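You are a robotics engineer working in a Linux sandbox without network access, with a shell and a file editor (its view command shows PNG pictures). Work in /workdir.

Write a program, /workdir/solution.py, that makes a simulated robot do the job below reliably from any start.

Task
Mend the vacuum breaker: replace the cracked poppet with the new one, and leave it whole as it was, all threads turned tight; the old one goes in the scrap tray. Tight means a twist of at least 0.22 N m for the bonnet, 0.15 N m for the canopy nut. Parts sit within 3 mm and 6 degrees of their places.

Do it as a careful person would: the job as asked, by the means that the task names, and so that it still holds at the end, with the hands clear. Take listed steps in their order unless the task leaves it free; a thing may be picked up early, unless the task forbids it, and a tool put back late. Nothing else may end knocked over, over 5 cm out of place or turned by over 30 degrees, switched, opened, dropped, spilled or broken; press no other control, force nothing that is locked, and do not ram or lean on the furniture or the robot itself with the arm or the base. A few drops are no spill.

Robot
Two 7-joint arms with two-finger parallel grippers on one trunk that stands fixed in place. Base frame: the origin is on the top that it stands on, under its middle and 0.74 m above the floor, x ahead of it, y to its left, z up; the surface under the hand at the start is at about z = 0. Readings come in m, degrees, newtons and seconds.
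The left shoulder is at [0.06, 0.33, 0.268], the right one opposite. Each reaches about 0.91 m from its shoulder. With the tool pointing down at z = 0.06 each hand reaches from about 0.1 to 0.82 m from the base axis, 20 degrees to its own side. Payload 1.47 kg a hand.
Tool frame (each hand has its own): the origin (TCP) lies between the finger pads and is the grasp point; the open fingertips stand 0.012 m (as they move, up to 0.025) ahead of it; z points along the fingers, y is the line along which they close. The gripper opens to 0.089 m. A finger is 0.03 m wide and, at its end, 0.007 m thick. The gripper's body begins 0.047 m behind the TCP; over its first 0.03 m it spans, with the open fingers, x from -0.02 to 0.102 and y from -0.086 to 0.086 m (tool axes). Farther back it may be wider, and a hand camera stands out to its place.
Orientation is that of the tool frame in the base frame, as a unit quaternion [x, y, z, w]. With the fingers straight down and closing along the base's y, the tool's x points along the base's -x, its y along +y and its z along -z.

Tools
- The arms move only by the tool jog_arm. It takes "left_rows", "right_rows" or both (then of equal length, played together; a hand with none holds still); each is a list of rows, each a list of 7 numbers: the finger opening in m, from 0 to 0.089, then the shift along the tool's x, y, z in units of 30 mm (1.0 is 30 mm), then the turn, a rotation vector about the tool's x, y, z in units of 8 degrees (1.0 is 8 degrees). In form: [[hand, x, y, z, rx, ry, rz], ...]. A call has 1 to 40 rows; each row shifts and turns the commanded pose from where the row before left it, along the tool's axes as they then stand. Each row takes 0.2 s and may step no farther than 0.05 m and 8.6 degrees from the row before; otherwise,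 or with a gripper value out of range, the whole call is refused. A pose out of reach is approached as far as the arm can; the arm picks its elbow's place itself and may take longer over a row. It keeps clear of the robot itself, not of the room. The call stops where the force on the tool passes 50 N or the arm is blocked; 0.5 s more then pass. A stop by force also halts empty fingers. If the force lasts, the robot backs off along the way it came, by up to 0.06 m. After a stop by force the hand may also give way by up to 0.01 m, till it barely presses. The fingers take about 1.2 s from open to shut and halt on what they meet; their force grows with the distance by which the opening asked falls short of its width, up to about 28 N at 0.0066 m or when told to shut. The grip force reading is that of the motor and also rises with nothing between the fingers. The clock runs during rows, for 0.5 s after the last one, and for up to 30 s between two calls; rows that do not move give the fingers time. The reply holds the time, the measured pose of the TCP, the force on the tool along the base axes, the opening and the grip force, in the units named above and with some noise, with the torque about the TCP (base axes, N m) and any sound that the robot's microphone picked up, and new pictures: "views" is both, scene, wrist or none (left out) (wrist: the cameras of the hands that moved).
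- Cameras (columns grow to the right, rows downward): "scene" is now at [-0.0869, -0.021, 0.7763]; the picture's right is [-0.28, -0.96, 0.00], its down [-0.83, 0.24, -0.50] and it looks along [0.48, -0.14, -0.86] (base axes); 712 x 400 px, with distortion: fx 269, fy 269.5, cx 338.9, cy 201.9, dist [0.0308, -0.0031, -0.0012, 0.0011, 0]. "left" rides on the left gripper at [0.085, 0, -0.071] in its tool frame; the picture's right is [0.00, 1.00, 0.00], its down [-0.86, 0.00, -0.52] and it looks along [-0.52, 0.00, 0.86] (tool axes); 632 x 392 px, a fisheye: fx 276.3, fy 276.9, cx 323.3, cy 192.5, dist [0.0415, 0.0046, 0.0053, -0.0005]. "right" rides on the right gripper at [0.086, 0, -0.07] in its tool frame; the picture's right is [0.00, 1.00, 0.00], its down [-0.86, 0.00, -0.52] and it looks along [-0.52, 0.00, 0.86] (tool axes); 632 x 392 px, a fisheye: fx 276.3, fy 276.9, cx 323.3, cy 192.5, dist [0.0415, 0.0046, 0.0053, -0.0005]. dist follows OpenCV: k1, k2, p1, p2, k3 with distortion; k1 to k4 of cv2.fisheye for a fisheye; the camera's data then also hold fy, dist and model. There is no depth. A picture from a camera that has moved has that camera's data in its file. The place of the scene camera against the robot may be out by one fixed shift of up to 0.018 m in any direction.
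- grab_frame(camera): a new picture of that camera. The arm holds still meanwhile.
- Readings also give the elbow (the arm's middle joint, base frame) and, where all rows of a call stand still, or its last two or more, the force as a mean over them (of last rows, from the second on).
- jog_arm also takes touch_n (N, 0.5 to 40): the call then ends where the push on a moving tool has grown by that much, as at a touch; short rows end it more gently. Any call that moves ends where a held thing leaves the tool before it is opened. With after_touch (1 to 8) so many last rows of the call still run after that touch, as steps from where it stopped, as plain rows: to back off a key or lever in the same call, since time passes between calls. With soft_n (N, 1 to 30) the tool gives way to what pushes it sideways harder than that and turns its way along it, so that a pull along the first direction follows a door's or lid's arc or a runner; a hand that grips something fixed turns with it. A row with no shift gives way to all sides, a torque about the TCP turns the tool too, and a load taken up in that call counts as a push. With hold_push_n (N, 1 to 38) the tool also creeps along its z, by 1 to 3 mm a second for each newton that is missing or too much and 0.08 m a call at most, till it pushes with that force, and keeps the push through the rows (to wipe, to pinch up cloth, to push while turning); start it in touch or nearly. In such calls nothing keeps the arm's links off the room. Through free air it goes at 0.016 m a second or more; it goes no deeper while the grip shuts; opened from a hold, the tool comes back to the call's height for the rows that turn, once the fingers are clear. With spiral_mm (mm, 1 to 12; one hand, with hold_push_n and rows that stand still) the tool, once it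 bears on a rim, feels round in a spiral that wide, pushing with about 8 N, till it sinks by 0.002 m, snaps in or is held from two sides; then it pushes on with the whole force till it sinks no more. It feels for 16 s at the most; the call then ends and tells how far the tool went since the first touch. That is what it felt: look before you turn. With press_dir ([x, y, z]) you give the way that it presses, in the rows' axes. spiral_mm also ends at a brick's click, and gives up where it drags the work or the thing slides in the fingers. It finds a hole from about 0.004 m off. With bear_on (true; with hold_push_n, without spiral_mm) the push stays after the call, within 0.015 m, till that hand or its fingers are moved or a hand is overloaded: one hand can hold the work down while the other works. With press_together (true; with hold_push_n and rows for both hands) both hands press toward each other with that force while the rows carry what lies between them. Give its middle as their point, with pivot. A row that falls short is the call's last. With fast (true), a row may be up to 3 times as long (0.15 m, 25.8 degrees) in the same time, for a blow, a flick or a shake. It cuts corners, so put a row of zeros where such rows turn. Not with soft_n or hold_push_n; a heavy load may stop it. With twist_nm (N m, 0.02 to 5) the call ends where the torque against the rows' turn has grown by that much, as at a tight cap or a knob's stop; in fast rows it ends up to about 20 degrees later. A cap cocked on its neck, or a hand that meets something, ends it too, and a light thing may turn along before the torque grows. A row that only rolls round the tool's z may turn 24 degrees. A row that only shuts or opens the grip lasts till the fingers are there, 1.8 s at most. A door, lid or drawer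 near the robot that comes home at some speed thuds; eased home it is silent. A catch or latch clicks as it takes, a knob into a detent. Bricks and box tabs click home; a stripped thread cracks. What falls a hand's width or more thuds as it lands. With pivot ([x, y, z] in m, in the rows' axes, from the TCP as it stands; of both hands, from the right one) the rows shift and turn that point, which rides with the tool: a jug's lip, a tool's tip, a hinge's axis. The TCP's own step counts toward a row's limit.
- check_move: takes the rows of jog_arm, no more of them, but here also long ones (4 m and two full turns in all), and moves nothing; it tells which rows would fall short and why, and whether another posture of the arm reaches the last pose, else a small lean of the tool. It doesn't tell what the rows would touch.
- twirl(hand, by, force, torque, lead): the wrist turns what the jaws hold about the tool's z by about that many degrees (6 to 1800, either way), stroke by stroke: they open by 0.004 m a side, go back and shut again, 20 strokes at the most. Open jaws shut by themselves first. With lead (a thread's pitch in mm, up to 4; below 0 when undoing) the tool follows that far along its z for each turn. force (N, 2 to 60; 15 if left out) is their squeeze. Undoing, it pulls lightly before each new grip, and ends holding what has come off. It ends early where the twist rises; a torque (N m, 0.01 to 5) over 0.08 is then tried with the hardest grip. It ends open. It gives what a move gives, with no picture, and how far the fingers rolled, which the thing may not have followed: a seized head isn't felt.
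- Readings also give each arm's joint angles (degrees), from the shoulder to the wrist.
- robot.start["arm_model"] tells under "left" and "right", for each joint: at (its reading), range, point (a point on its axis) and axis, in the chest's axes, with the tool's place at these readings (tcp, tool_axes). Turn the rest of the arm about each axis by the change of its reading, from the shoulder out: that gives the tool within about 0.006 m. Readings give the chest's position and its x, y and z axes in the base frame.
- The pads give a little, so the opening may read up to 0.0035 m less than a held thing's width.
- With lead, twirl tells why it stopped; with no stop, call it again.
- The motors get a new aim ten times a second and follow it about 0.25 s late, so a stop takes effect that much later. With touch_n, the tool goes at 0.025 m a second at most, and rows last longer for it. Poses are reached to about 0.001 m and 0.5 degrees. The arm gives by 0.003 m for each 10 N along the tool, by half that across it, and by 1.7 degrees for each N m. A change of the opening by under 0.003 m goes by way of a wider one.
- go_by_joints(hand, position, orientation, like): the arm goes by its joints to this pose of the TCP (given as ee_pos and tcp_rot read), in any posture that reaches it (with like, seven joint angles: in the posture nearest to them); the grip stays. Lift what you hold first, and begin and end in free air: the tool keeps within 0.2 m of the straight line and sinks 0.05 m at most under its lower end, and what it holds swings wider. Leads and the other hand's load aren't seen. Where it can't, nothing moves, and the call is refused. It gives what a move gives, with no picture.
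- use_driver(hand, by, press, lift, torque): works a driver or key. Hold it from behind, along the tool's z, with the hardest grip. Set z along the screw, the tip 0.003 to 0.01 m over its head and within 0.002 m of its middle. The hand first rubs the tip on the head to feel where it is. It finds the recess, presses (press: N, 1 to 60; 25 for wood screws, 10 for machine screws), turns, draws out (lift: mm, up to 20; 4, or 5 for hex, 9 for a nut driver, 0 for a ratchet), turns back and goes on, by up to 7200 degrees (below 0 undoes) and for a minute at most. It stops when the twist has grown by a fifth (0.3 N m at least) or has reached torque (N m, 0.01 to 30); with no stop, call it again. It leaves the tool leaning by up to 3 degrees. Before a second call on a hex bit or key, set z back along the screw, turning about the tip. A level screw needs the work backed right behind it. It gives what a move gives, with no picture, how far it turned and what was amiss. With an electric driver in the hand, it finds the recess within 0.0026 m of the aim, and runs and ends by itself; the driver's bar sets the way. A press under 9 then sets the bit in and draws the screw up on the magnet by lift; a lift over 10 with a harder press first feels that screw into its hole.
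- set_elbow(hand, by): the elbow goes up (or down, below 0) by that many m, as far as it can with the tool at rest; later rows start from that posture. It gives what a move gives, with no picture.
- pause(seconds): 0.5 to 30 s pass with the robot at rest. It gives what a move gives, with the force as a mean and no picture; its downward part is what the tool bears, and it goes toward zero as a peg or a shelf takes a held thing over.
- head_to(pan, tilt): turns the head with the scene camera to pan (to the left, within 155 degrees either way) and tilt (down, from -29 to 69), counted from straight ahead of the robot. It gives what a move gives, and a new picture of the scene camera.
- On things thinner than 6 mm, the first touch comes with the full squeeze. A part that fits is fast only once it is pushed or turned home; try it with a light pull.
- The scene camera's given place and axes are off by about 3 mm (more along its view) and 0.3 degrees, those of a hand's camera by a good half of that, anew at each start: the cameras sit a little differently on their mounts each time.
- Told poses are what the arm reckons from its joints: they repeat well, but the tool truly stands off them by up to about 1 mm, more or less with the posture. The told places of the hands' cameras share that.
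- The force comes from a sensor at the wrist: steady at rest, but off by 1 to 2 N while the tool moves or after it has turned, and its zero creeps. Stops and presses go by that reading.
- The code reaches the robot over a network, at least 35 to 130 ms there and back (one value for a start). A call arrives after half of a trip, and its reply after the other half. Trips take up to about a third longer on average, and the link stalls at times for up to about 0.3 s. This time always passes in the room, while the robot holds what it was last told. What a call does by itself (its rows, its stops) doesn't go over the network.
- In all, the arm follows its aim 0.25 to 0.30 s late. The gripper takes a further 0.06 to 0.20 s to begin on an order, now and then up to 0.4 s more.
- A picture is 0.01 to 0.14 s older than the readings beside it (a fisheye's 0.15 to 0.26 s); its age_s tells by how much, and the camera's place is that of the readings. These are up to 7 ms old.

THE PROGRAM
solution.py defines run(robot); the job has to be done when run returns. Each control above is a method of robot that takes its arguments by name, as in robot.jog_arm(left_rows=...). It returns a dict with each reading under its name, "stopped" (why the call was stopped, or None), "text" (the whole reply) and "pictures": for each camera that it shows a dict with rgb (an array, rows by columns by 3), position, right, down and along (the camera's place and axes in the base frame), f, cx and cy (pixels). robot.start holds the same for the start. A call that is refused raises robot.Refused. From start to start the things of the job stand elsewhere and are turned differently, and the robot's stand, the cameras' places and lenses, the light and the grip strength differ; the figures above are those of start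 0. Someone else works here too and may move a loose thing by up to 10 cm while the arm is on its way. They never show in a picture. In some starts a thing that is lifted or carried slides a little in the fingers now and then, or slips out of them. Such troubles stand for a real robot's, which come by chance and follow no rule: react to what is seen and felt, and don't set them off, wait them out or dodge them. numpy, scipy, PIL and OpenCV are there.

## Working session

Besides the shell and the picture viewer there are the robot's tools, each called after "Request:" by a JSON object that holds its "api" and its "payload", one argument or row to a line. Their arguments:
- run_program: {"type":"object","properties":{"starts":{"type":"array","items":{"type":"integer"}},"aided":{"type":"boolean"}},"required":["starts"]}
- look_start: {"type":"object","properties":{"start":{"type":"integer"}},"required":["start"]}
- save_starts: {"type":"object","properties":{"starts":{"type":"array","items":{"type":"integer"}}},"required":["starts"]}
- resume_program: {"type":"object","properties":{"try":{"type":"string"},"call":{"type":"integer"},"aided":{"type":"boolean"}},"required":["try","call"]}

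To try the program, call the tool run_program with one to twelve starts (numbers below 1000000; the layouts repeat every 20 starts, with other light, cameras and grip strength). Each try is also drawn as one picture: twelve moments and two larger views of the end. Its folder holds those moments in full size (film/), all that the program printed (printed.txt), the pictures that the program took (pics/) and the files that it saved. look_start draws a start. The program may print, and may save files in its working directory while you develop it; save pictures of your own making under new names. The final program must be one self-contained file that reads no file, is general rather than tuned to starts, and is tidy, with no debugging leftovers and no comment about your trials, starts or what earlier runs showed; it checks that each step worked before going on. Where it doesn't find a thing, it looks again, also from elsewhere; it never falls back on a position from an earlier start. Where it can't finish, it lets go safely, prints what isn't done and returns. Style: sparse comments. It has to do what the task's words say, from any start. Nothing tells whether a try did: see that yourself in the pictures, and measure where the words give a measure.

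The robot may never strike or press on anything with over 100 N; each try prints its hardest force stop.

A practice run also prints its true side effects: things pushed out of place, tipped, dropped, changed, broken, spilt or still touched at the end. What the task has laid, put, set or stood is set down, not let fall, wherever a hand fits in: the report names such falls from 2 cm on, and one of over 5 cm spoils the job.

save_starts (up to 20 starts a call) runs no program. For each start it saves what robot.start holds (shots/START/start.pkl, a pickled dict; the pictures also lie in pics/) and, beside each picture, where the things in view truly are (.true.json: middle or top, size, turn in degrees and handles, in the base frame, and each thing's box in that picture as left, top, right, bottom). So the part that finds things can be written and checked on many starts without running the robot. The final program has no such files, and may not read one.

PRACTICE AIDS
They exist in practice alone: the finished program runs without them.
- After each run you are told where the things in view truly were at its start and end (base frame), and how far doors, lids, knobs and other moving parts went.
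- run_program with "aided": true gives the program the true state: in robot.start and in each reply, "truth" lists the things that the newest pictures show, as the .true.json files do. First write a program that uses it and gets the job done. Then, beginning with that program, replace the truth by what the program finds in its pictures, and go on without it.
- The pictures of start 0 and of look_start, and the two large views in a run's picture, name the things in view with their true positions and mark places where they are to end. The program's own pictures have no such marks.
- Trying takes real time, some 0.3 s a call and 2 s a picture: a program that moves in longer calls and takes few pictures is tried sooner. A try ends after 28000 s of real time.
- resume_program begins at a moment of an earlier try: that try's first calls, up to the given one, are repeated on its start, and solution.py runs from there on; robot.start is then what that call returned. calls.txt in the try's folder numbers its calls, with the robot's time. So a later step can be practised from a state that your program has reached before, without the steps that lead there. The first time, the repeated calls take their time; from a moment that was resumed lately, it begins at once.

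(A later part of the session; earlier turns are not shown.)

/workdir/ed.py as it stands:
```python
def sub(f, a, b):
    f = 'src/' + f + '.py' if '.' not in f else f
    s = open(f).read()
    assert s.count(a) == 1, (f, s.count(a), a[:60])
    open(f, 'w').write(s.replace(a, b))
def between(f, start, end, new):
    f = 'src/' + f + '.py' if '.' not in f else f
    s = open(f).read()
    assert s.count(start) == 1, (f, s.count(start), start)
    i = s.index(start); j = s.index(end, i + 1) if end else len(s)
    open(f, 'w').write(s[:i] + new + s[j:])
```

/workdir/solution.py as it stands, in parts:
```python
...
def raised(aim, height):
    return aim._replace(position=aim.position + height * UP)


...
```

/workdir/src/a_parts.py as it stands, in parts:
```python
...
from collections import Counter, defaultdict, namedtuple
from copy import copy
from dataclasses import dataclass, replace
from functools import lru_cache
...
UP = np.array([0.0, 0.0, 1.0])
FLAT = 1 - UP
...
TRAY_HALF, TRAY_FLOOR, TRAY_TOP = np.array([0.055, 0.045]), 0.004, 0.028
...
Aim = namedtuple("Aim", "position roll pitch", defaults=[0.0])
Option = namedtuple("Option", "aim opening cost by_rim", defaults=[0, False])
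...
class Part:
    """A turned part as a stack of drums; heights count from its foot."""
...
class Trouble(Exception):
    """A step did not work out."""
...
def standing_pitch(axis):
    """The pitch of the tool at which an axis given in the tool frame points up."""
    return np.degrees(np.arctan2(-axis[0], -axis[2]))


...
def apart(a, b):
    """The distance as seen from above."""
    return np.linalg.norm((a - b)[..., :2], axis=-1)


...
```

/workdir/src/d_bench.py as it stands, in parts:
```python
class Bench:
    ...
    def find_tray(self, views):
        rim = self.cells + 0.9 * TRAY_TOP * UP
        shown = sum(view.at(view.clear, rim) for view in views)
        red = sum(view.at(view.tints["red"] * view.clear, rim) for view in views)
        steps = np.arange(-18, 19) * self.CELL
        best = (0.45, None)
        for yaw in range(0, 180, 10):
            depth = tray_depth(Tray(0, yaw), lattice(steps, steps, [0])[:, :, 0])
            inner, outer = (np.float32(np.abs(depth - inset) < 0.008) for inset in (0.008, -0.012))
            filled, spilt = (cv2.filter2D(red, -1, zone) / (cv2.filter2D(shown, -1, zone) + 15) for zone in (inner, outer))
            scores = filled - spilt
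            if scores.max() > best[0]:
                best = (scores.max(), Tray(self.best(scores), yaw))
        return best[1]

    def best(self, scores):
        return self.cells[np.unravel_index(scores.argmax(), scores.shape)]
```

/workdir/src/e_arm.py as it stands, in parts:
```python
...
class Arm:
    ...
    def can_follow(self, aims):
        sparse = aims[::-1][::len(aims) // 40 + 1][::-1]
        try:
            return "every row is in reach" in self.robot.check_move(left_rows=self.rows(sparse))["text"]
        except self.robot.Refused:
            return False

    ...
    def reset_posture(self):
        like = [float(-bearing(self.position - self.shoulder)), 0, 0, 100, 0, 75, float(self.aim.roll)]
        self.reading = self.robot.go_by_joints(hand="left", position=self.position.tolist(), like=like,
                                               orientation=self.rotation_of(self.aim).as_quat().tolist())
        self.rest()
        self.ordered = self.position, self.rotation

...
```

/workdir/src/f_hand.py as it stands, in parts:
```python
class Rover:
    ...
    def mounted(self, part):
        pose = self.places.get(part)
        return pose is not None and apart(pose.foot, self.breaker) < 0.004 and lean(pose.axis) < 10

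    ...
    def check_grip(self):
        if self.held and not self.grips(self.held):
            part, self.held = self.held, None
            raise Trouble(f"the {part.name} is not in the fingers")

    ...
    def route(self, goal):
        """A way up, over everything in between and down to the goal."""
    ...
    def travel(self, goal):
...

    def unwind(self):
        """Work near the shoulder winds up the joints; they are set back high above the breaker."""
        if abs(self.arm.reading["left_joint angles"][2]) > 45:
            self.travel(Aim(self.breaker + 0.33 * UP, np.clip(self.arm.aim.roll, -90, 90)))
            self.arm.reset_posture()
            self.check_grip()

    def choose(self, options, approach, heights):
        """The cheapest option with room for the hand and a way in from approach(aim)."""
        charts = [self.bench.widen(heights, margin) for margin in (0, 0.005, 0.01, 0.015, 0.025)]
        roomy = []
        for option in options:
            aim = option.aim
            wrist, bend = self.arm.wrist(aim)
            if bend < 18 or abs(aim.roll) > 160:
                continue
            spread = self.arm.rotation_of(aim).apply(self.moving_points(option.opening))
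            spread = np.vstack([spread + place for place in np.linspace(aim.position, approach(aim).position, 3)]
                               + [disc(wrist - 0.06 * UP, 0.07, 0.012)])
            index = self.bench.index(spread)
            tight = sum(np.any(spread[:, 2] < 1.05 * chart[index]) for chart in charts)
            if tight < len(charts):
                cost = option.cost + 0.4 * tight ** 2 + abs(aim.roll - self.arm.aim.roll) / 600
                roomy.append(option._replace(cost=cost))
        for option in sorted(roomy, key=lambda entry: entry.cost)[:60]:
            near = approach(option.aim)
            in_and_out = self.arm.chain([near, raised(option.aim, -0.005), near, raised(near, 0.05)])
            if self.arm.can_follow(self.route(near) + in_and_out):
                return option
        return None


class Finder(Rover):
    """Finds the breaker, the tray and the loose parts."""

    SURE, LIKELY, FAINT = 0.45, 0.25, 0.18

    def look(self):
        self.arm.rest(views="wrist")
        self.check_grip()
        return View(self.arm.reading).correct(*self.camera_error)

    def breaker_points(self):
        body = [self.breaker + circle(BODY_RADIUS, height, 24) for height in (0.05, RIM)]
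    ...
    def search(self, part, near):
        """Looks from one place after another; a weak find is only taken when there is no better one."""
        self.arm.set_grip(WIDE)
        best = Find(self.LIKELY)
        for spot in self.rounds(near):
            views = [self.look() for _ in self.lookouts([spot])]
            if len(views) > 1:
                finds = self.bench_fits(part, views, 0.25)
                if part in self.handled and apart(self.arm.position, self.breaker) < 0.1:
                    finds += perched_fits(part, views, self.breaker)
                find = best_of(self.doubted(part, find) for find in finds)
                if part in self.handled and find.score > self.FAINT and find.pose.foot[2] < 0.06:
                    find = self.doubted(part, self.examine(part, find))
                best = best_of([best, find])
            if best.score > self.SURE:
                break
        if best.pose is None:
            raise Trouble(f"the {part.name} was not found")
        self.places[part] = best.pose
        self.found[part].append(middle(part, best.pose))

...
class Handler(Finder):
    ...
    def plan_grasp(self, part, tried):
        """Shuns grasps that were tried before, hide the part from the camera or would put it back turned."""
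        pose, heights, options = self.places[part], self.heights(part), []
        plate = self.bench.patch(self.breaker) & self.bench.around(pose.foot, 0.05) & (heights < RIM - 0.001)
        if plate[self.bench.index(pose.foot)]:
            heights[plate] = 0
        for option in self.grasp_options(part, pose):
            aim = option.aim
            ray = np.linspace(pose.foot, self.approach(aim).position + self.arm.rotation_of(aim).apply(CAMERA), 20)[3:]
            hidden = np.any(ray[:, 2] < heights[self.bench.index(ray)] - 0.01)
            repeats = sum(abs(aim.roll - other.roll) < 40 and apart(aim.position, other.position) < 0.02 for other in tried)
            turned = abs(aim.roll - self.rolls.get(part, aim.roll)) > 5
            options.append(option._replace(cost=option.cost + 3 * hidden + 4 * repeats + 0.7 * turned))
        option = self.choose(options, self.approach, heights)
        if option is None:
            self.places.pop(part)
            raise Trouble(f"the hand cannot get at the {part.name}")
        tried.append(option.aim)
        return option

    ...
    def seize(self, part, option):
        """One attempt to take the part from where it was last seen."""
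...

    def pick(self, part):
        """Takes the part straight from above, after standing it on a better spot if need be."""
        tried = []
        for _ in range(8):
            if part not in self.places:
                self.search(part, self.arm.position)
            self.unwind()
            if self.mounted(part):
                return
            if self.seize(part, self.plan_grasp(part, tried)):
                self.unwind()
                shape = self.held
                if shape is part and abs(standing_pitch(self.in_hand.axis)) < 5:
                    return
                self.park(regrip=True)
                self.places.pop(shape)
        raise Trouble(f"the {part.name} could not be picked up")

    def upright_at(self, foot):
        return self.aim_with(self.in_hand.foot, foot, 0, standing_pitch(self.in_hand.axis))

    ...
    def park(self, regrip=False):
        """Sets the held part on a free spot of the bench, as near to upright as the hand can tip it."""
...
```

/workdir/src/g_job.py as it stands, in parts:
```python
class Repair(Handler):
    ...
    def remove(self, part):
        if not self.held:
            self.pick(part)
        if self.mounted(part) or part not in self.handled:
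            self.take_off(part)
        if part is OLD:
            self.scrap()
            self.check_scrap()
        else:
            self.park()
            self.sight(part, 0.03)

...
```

```bash
cd /workdir && ./ev4.sh runs/031_start1 | cut -c1-900; grep -n "DROPPED" runs/031_start1/log.txt | tail -2; n=$(grep -n "DROPPED" runs/031_start1/log.txt | tail -1 | cut -d: -f1); sed -n "$((n+10)),$((n+60))p" runs/031_start1/log.txt | cut -c1-260 | sed 's/ q7 .* F / F /'
```

```text
== runs/031_start1
F0/0:.64 p0 g0(2) 
DROP[0.309,-0.192,0.008]0 F0/0:.65 C0/0:.68 RESET g0(1) OK 56s t0 
DROP[0.321,-0.171,0.008]0 F0/0:.65 C0/0:.69 g0(1) OK 55s t0 
DROP[0.327,-0.09,0.008]180 F180/180:.57 C180/180:.55 g0(31) g0(35) g0(39) g0(43) g0(47) g0(51) g0(55) g0(59) !canopy nut could not be picked up. g0(31) g0(35) g0(39) g0(43) g0(47) g0(51) g0(55) g0(59) !canopy nut could not be picked up. g0(31) g0(35) g0(39) g0(43) g0(47) g0(51) g0(55) g0(59) !canopy nut could not be picked up. g0(31) g0(35) g0(39) g0(43) g0(47) g0(51) g0(55) g0(59) !canopy nut could not be picked up. g0(31) g0(35) g0(39) g0(43) g0(47) g0(51) g0(55) g0(59) !FAILED 2 canopy nut could not be picked up 
149:   ! DROPPED canopy nut [0.321, -0.171, 0.008] 0
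183:   ! DROPPED canopy nut [0.327, -0.09, 0.008] 180
187 347.2 nut work_c.pick.search.examine.look.rest [0.3262, -0.0892, 0.1202] F [0.43, -0.19, 0.82] Tz 0.01 o 0.0885   
189 351.0 nut work_c.pick.search.examine.travel [0.3262, -0.0899, 0.12] F [0.4, -0.1, 0.8] Tz 0.01 o 0.0885   
190 351.7 nut work_c.pick.search.examine.look.rest [0.3263, -0.0898, 0.1203] F [0.44, -0.29, 0.65] Tz 0.01 o 0.0885   
192 357.0 nut work_c.pick.search.examine.travel [0.326, -0.0896, 0.1202] F [0.06, 0.09, -0.18] Tz 0.0 o 0.0885   
193 357.7 nut work_c.pick.search.examine.look.rest [0.3261, -0.0896, 0.1203] F [0.12, 0.01, -0.17] Tz 0.0 o 0.0885   
   # bench_fits close canopy nut mid [ 0.3274 -0.09    0.0075] lean 180 err [ 0.4 -0.  -0.5] tilt 180 s0.55 c0.00 e0.60 (0.55 c0.76 e0.60 [ 0.327 -0.09   0.015] l180) cpu 2.1
   # plan_grasp (array([ 0.3274, -0.09  ,  0.0267]), -135, 0, 0.049, np.float64(31.1), False) cpu 0.2
195 361.9 nut work_c.pick.seize.set_grip.rest [0.3261, -0.0896, 0.1202] F [0.06, -0.11, -0.07] Tz 0.0 o 0.0495   
196 363.9 nut work_c.pick.seize.travel [0.3275, -0.0899, 0.1096] F [0.04, 0.2, -0.41] Tz 0.0 o 0.0495   
197 364.7 nut work_c.pick.seize.sight.bench_view.look.rest [0.3272, -0.0898, 0.1097] F [0.04, 0.1, -0.38] Tz 0.01 o 0.0495   
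   # sight canopy nut mid [ 0.3275 -0.0898  0.0075] lean 180 err [ 0.5  0.2 -0.5] tilt 180 (0.50 c0.86 e0.49 [ 0.327 -0.09   0.015] l180) cpu 0.3
198 365.7 nut work_c.pick.seize.move [0.3272, -0.0902, 0.111] F [0.0, 0.0, -0.4] Tz 0.0 o 0.0495   
199 368.6 nut work_c.pick.seize.move [0.3275, -0.0894, 0.0636] F [-0.4, 0.3, 0.7] Tz 0.01 o 0.0495  can:[0.42, -0.073, 0.14],-89,0 STOP stopped in row 12 (left hand): the force on the tool changed by
200 369.3 nut work_c.pick.seize.sight.bench_view.look.rest [0.3277, -0.0895, 0.0637] F [-0.23, 0.11, 0.39] Tz 0.01 o 0.0495   
   # sight canopy nut mid [ 0.327  -0.0894  0.0075] lean 180 err [-0.   0.6 -0.5] tilt 180 (0.41 c0.75 e0.46 [ 0.327 -0.089  0.015] l180) cpu 0.2
201 370.9 nut work_c.pick.seize.move [0.3276, -0.0899, 0.1102] F [-0.1, 0.0, 0.0] Tz 0.01 o 0.0495   
   # plan_grasp (array([ 0.327 , -0.0894,  0.0267]), -135, 0, 0.049, np.float64(35.1), False) cpu 0.2
203 372.5 nut work_c.pick.seize.travel [0.3266, -0.0894, 0.1098] F [0.0, 0.04, -0.02] Tz -0.01 o 0.0495   
204 373.2 nut work_c.pick.seize.sight.bench_view.look.rest [0.3266, -0.0894, 0.1098] F [0.0, 0.05, -0.05] Tz -0.01 o 0.0495   
   # sight canopy nut mid [ 0.3275 -0.0899  0.0075] lean 180 err [ 0.5  0.1 -0.5] tilt 180 (0.49 c0.87 e0.49 [ 0.328 -0.09   0.015] l180) cpu 0.3
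205 374.3 nut work_c.pick.seize.move [0.3278, -0.0894, 0.1111] F [-0.3, 0.1, -0.1] Tz 0.0 o 0.0495   
206 377.1 nut work_c.pick.seize.move [0.3273, -0.0895, 0.0634] F [-0.3, 0.4, 1.4] Tz 0.03 o 0.0495  STOP stopped in row 11 (left hand): the force on the tool changed by as much as was asked; the comm
207 377.9 nut work_c.pick.seize.sight.bench_view.look.rest [0.3274, -0.0897, 0.0634] F [-0.36, 0.25, 1.14] Tz 0.02 o 0.0495   
   # sight canopy nut mid [ 0.3264 -0.0893  0.0075] lean 180 err [-0.6  0.7 -0.5] tilt 180 (0.40 c0.73 e0.46 [ 0.326 -0.089  0.015] l180) cpu 0.2
208 379.3 nut work_c.pick.seize.move [0.3274, -0.0896, 0.1102] F [0.3, 0.0, -0.1] Tz 0.01 o 0.0495   
   # plan_grasp (array([ 0.3264, -0.0893,  0.0267]), -135, 0, 0.049, np.float64(39.1), False) cpu 0.2
210 380.9 nut work_c.pick.seize.travel [0.3267, -0.0887, 0.11] F [0.23, 0.0, 0.05] Tz 0.0 o 0.0495   
211 381.7 nut work_c.pick.seize.sight.bench_view.look.rest [0.3267, -0.0887, 0.11] F [0.27, 0.01, 0.02] Tz 0.0 o 0.0495   
   # sight canopy nut mid [ 0.3267 -0.0898  0.0075] lean 180 err [-0.3  0.2 -0.5] tilt 180 (0.49 c0.83 e0.50 [ 0.327 -0.09   0.015] l180) cpu 0.3
212 382.7 nut work_c.pick.seize.move [0.3262, -0.0898, 0.111] F [0.3, -0.1, -0.1] Tz 0.01 o 0.0495   
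213 385.5 nut work_c.pick.seize.move [0.3261, -0.0896, 0.0629] F [-1.0, 0.0, 0.5] Tz 0.01 o 0.0495  STOP stopped in row 11 (left hand): the force on the tool changed by as much as was asked; the comma
214 386.3 nut work_c.pick.seize.sight.bench_view.look.rest [0.3265, -0.0898, 0.0633] F [-0.74, 0.04, 0.29] Tz 0.0 o 0.0495   
   # sight canopy nut mid [ 0.3267 -0.0893  0.0075] lean 180 err [-0.3  0.7 -0.5] tilt 180 (0.41 c0.73 e0.47 [ 0.327 -0.089  0.015] l180) cpu 0.2
215 387.7 nut work_c.pick.seize.move [0.3268, -0.0894, 0.1108] F [-0.1, 0.1, -0.1] Tz -0.01 o 0.0495   
   # plan_grasp (array([ 0.3267, -0.0893,  0.0267]), -135, 0, 0.049, np.float64(43.1), False) cpu 0.2
217 389.3 nut work_c.pick.seize.travel [0.3267, -0.0895, 0.1104] F [-0.1, 0.01, 0.1] Tz 0.01 o 0.0495   
218 390.0 nut work_c.pick.seize.sight.bench_view.look.rest [0.3267, -0.0895, 0.1104] F [-0.04, 0.0, 0.15] Tz 0.0 o 0.0495   
   # sight canopy nut mid [ 0.3269 -0.0895  0.0075] lean 180 err [-0.1  0.5 -0.5] tilt 180 (0.48 c0.84 e0.48 [ 0.327 -0.089  0.015] l180) cpu 0.2
219 391.0 nut work_c.pick.seize.move [0.3268, -0.0894, 0.1116] F [0.0, 0.0, 0.2] Tz 0.0 o 0.0495   
220 393.9 nut work_c.pick.seize.move [0.3264, -0.0896, 0.0627] F [-0.2, 0.1, 0.1] Tz 0.01 o 0.0495  can:[0.42, -0.073, 0.14],-88,0 STOP stopped in row 12 (left hand): the force on the tool changed by 
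221 394.6 nut work_c.pick.seize.sight.bench_view.look.rest [0.3264, -0.0897, 0.0627] F [-0.2, -0.02, 0.03] Tz 0.0 o 0.0495   
   # sight canopy nut mid [ 0.3265 -0.0894  0.0075] lean 180 err [-0.5  0.6 -0.5] tilt 180 (0.41 c0.74 e0.46 [ 0.327 -0.089  0.015] l180) cpu 0.2
222 396.0 nut work_c.pick.seize.move [0.3265, -0.0893, 0.1101] F [-0.2, 0.1, -0.3] Tz -0.01 o 0.0495   
   # plan_grasp (array([ 0.3265, -0.0894,  0.0267]), -135, 0, 0.049, np.float64(47.1), False) cpu 0.2
224 397.6 nut work_c.pick.seize.travel [0.3268, -0.0896, 0.1101] F [-0.06, -0.05, -0.18] Tz 0.0 o 0.0495   
225 398.4 nut work_c.pick.seize.sight.bench_view.look.rest [0.3268, -0.0896, 0.1101] F [-0.06, -0.06, -0.18] Tz 0.0 o 0.0495   
   # sight canopy nut mid [ 0.327  -0.0899  0.0075] lean 180 err [-0.   0.1 -0.5] tilt 180 (0.49 c0.85 e0.50 [ 0.327 -0.09   0.015] l180) cpu 0.2
226 399.4 nut work_c.pick.seize.move [0.3266, -0.0896, 0.1111] F [0.1, -0.1, -0.2] Tz -0.01 o 0.0495   
227 402.3 nut work_c.pick.seize.move [0.327, -0.09, 0.0627] F [-0.4, 0.5, 0.8] Tz 0.02 o 0.0495  can:[0.42, -0.072, 0.14],-87,0 STOP stopped in row 12 (left hand): the force on the tool changed by as m
228 403.0 nut work_c.pick.seize.sight.bench_view.look.rest [0.327, -0.09, 0.0627] F [-0.33, 0.11, 0.59] Tz 0.0 o 0.0495   
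   # sight canopy nut mid [ 0.3266 -0.0894  0.0075] lean 180 err [-0.4  0.6 -0.5] tilt 180 (0.40 c0.73 e0.46 [ 0.327 -0.089  0.015] l180) cpu 0.2
```

```bash
cd /workdir && ./ev4.sh runs/031_start0 | cut -c1-700; n=$(grep -n "fell short" runs/031_start0/log.txt | head -1 | cut -d: -f1); sed -n "$((n-24)),$((n+6))p" runs/031_start0/log.txt | cut -c1-300 | sed 's/ E .* Tz / Tz /'
```

```text
== runs/031_start0
F0/0:.68 p0 p0 p0 g0(0) !bonnet is not in fingers. F90/90:.54 C90/90:.52 g0(5) RESET p-58@0.17,0.11 p-58@0.17,0.15 p-58@0.12,0.14 p-58@0.14,0.07 p-58@0.10,0.10 p-58@0.07,0.15 p-58@0.17,0.48 p-58@0.07,-0.12 p-58@0.17,0.20 p-58@0.17,0.11 F0/0:.60 C0/0:.58 g0(0) !bonnet is not in fingers. F125/126:.55 !arm fell short. !arm fell short. !arm fell short. !in travel 
231 464.0 bon work_c.carry.pick.search.look.rest [0.1752, 0.1001, 0.2198] q7 [113, -58, -39, 152, -32, 81, 32] Tz 0.01 o 0.0889   
233 468.6 bon work_c.carry.pick.search.lookouts.travel [0.1746, 0.0999, 0.2196] q7 [139, -81, -48, 150, -49, 101, -67] Tz 0.12 o 0.0889   
234 469.4 bon work_c.carry.pick.search.look.rest [0.1746, 0.0999, 0.2196] q7 [139, -81, -48, 150, -49, 101, -67] Tz 0.11 o 0.0889   
   # bench_fits bonnet mid [0.1815 0.2692 0.0228] lean 125 err [ 0.5  0.2 -0.2] tilt 126 s0.55 c0.00 e0.55 (0.55 c0.85 e0.55 [0.199 0.247 0.042] l125) cpu 14.7
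235    check left hand would fall short: row 12, 13, 14, 19 (row 12: the arm would meet the robot's body; short by 0.006 m and 2.0 degrees; no clear posture reaches the last pose from here; it does with the tool turned by [-11.0, 10.0, 0.0] degrees about the base axes)
236    check left hand would fall short: row 14 (row 14: the arm would meet the robot's body; short by 0.003 m and 0.0 degrees; another posture of the arm reaches the last pose)
237    check left hand would fall short: row 14, 15, 16, 17, 22 (row 14: the arm would meet the robot's body; short by 0.009 m and 4.0 degrees; no clear posture reaches the last pose from here; it does with the tool turned by [-5.0, 14.0, 0.0] degrees about the base axes)
239 487.5 bon work_c.carry.pick.search.examine.travel [0.1812, 0.2692, 0.1204] q7 [70, -107, -47, 180, -47, 107, -91] Tz 0.1 o 0.0889   
240 488.3 bon work_c.carry.pick.search.examine.look.rest [0.1811, 0.2691, 0.1204] q7 [70, -107, -47, 180, -47, 107, -91] Tz 0.1 o 0.0889   
241    check left hand would fall short: row 4, 5, 6, 7, 8, 9, 10, 11, 12, 13, 14, 15, 16, 17, 18, 19, 24 (row 4: the arm would meet the robot's body; short by 0.0 m and 4.0 degrees; another posture of the arm reaches the last pose)
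242    check left hand would fall short: row 4, 5, 6, 7, 8, 9, 10, 11, 12, 13, 14, 15, 16, 17, 18, 19, 22 (row 4: the arm would meet the robot's body; short by 0.0 m and 4.0 degrees; another posture of the arm reaches the last pose)
243    check left hand would fall short: row 4, 5, 6, 7, 8, 9, 10, 11, 12, 13, 14, 15, 16, 17, 18, 19, 20, 21, 26 (row 4: the arm would meet the robot's body; short by 0.0 m and 4.0 degrees; another posture of the arm reaches the last pose)
244    check left hand would fall short: row 4, 5, 6, 7, 8, 9, 10, 11, 12, 13, 14, 15, 16, 17, 20 (row 4: the arm would meet the robot's body; short by 0.0 m and 4.0 degrees; another posture of the arm reaches the last pose)
245    check left hand would fall short: row 4, 5, 6, 7, 8, 9, 10, 11, 12, 13, 14, 15, 16, 17, 18, 19, 20, 21, 22, 23, 28 (row 4: the arm would meet the robot's body; short by 0.0 m and 4.0 degrees; another posture of the arm reaches the last pose)
246    check left hand would fall short: row 4, 5, 6, 7, 8, 9, 10, 11, 12, 13, 14, 15, 18 (row 4: the arm would meet the robot's body; short by 0.0 m and 4.0 degrees; another posture of the arm reaches the last pose)
247    check left hand would fall short: row 4, 5, 6, 7, 8, 9, 10, 11, 12, 13, 14, 15, 16, 17, 18, 19, 20, 21, 22, 23, 24, 25, 30 (row 4: the arm would meet the robot's body; short by 0.0 m and 4.0 degrees; another posture of the arm reaches the last pose)
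248    check left hand would fall short: row 4, 5, 6, 7, 8, 9, 10, 11, 12, 13, 14, 15, 16, 17, 18, 19, 20, 21, 22, 23, 24, 25, 26, 27, 28, 29, 30, 31, 32, 33, 34, 37 (row 4: the arm would meet the robot's body; short by 0.0 m and 4.0 degrees; no clear posture reaches the l
249    check left hand would fall short: row 4, 5, 6, 7, 8, 9, 10, 11, 12, 13, 14, 15, 16, 17, 18, 19, 20, 21, 22, 23, 24, 25, 26, 27, 28, 29, 30, 31, 32, 35 (row 4: the arm would meet the robot's body; short by 0.0 m and 4.0 degrees; no clear posture reaches the last pose
250    check left hand would fall short: row 4, 5, 6, 7, 8, 9, 10, 11, 12, 13, 14, 15, 16, 17, 18, 19, 20, 21, 22, 23, 24, 25, 26, 27, 28, 29, 30, 31, 32, 33, 34, 35, 36, 39 (row 4: the arm would meet the robot's body; short by 0.0 m and 4.0 degrees; another posture of the
251    check left hand would fall short: row 4, 5, 6, 7, 8, 9, 10, 11, 12, 13, 14, 15, 16, 17, 18, 19, 20, 21, 22, 23, 24, 25, 26, 27, 28, 29, 30, 33 (row 4: the arm would meet the robot's body; short by 0.0 m and 4.0 degrees; no clear posture reaches the last pose from he
252    check left hand would fall short: row 3, 4, 5, 6, 7, 8, 9, 10, 11, 12, 13, 14, 15, 16, 17, 18, 19, 20, 21 (row 3: the arm would meet the robot's body; short by 0.0 m and 12.0 degrees; another posture of the arm reaches the last pose)
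253    check left hand would fall short: row 4, 5, 6, 7, 8, 9, 10, 11, 12, 13, 14, 15, 16, 17, 18, 19, 20, 21, 22, 23, 24, 25, 26, 27, 28, 29, 32 (row 4: the arm would meet the robot's body; short by 0.0 m and 4.0 degrees; another posture of the arm reaches the last pose)
254    check left hand would fall short: row 3, 4, 5, 6, 7, 8, 9, 10, 11, 12, 13, 14, 15, 16, 17, 18, 19, 20, 21, 22 (row 3: the arm would meet the robot's body; short by 0.0 m and 12.0 degrees; no clear posture reaches the last pose from here; it does with the tool turned
255 493.7 bon work_c.carry.pick.unwind.travel [0.3892, -0.109, 0.3005] q7 [176, -40, -96, 86, -40, 89, -71] Tz 0.09 o 0.0889   
   ! Trying again: the arm fell short.
256    check left hand would fall short: row 1 (row 1: joint 1 at its end (1 is at the shoulder); short by 0.072 m and 0.0 degrees; another posture of the arm reaches the last pose)
257 496.1 bon work_c.withdraw.move [0.364, -0.089, 0.2767] q7 [167, -38, -90, 97, -39, 84, -69] Tz 0.0 o 0.0889   
258 497.3 bon work_c.carry.pick.unwind.travel [0.3798, -0.1124, 0.2913] q7 [176, -44, -92, 87, -44, 91, -66] Tz -0.01 o 0.0889   
   ! Trying again: the arm fell short.
259    check left hand would fall short: row 1 (row 1: joint 1 at its end (1 is at the shoulder); short by 0.075 m and 0.0 degrees; another posture of the arm reaches the last pose)
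260 499.6 bon work_c.withdraw.move [0.3547, -0.0907, 0.2679] q7 [166, -44, -86, 99, -43, 86, -64] Tz 0.01 o 0.0889   
```

```bash
cd /workdir && cat ed.py && python3 - <<'P'
from ed import *
f='src/f_hand.py'
between(f,'    def unwind(self):','    def choose(','''    def unwind(self):
        """Work near the shoulder winds up the joints; they are set back high above the bench."""
        for spot in np.linspace(self.breaker, self.arm.EASY_SPOT * FLAT, 3):
            aim = Aim(spot + 0.33 * UP, np.clip(self.arm.aim.roll, -90, 90))
            if abs(self.arm.reading["left_joint angles"][2]) > 45 and self.arm.can_follow(self.route(aim)):
                self.travel(aim)
                with suppress(self.robot.Refused):
                    self.arm.reset_posture()
                self.check_grip()

''')
between(f,'    def pick(self, part):','    def upright_at(','''    def pick(self, part):
        """Takes the part straight from above, after standing it on a better spot if need be."""
        tried = []
        for _ in range(8):
            shape = self.held
            if shape is part and abs(standing_pitch(self.in_hand.axis)) < 5:
                return
            if shape:
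                self.park(regrip=True)
                self.places.pop(shape)
            if part not in self.places:
                self.search(part, self.arm.position)
            self.unwind()
            if self.mounted(part):
                return
            if self.seize(part, self.plan_grasp(part, tried)):
                self.unwind()
        raise Trouble(f"the {part.name} could not be picked up")

''')
sub(f,'''            repeats = sum(abs(aim.roll - other.roll) < 40 and apart(aim.position, other.position) < 0.02 for other in tried)
''','''            repeats = sum(np.exp(-np.hypot(aim.roll - other.roll, aim.pitch - other.pitch) / 40)
                          for other in tried if apart(aim.position, other.position) < 0.02)
''')
sub(f,'3 * hidden + 4 * repeats','3 * hidden + 6 * repeats')
sub(f,'''            if best.score > self.SURE:
                break
        if best.pose is None:
''','''            if best.score > (self.SURE_CLOSE_UP if part in self.handled else self.SURE):
                break
        if best.pose is None:
            self.found[part].clear()
''')
sub(f,'SURE, LIKELY, FAINT = 0.45, 0.25, 0.18','SURE, SURE_CLOSE_UP, LIKELY, FAINT = 0.45, 0.4, 0.25, 0.18')
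sub('src/a_parts.py','from copy import copy\n','from contextlib import suppress\nfrom copy import copy\n')
g='src/g_job.py'
sub(g,'''        if not self.held:
            self.pick(part)
        if self.mounted(part) or''','''        self.pick(part)
        if self.mounted(part) or''')
sub(g,'''        if not self.held:
            self.pick(part)
        if self.held:
            self.insert''','''        self.pick(part)
        if self.held:
            self.insert''')
P
cat src/*.py | awk 'length>120{print NR": "$0}'
```

```text
def sub(f, a, b):
    f = 'src/' + f + '.py' if '.' not in f else f
    s = open(f).read()
    assert s.count(a) == 1, (f, s.count(a), a[:60])
    open(f, 'w').write(s.replace(a, b))
def between(f, start, end, new):
    f = 'src/' + f + '.py' if '.' not in f else f
    s = open(f).read()
    assert s.count(start) == 1, (f, s.count(start), start)
    i = s.index(start); j = s.index(end, i + 1) if end else len(s)
    open(f, 'w').write(s[:i] + new + s[j:])
73:     drums = (0.0225, 0.001, 0.008, tint), (0.007, 0.008, 0.056, tint), (0.0053, 0.056, 0.058, tint), (0.0215, 0, 0.001, seal)
85: BONNET = Part("bonnet", drums=((0.023, 0, 0.011, "black"), (0.0275, 0.011, 0.0345, "black"), (0.004, 0.0345, 0.068, "pale")),
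602:             filled, spilt = (cv2.filter2D(red, -1, zone) / (cv2.filter2D(shown, -1, zone) + 15) for zone in (inner, outer))
833:             heights = np.maximum(heights, np.float32(np.select([depth > 0.007, depth > -0.004], [TRAY_FLOOR, TRAY_TOP])))
1181:         options = [Option(raised(aim, rise), self.held.width + 0.012, abs(abs(aim.roll) - best_roll) / 150) for aim in aims]
```

```bash
cd /workdir && python3 - <<'P'
from ed import *
a='src/a_parts.py'
sub(a,'''    drums = (0.0225, 0.001, 0.008, tint), (0.007, 0.008, 0.056, tint), (0.0053, 0.056, 0.058, tint), (0.0215, 0, 0.001, seal)
''','''    drums = ((0.0225, 0.001, 0.008, tint), (0.007, 0.008, 0.056, tint), (0.0053, 0.056, 0.058, tint),
             (0.0215, 0, 0.001, seal))
''')
sub(a,'''BONNET = Part("bonnet", drums=((0.023, 0, 0.011, "black"), (0.0275, 0.011, 0.0345, "black"), (0.004, 0.0345, 0.068, "pale")),
''','''BONNET = Part("bonnet", drums=((0.023, 0, 0.011, "black"), (0.0275, 0.011, 0.0345, "black"),
                               (0.004, 0.0345, 0.068, "pale")),
''')
sub('src/d_bench.py','''            inner, outer = (np.float32(np.abs(depth - inset) < 0.008) for inset in (0.008, -0.012))
            filled, spilt = (cv2.filter2D(red, -1, zone) / (cv2.filter2D(shown, -1, zone) + 15) for zone in (inner, outer))
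''','''            zones = [np.float32(np.abs(depth - inset) < 0.008) for inset in (0.008, -0.012)]
            filled, spilt = (cv2.filter2D(red, -1, zone) / (cv2.filter2D(shown, -1, zone) + 15) for zone in zones)
''')
f='src/f_hand.py'
sub(f,'''            heights = np.maximum(heights, np.float32(np.select([depth > 0.007, depth > -0.004], [TRAY_FLOOR, TRAY_TOP])))
''','''            tray = np.select([depth > 0.007, depth > -0.004], [TRAY_FLOOR, TRAY_TOP])
            heights = np.maximum(heights, np.float32(tray))
''')
sub(f,'''        options = [Option(raised(aim, rise), self.held.width + 0.012, abs(abs(aim.roll) - best_roll) / 150) for aim in aims]
''','''        options = [Option(raised(aim, rise), self.held.width + 0.012, abs(abs(aim.roll) - best_roll) / 150)
                   for aim in aims]
''')
P
cat src/*.py | awk 'length>120{print NR": "$0}'; cat src/*.py w_log.py > solution.py; python3 -c "import ast;ast.parse(open('solution.py').read())"
```

```text
(no output)
```

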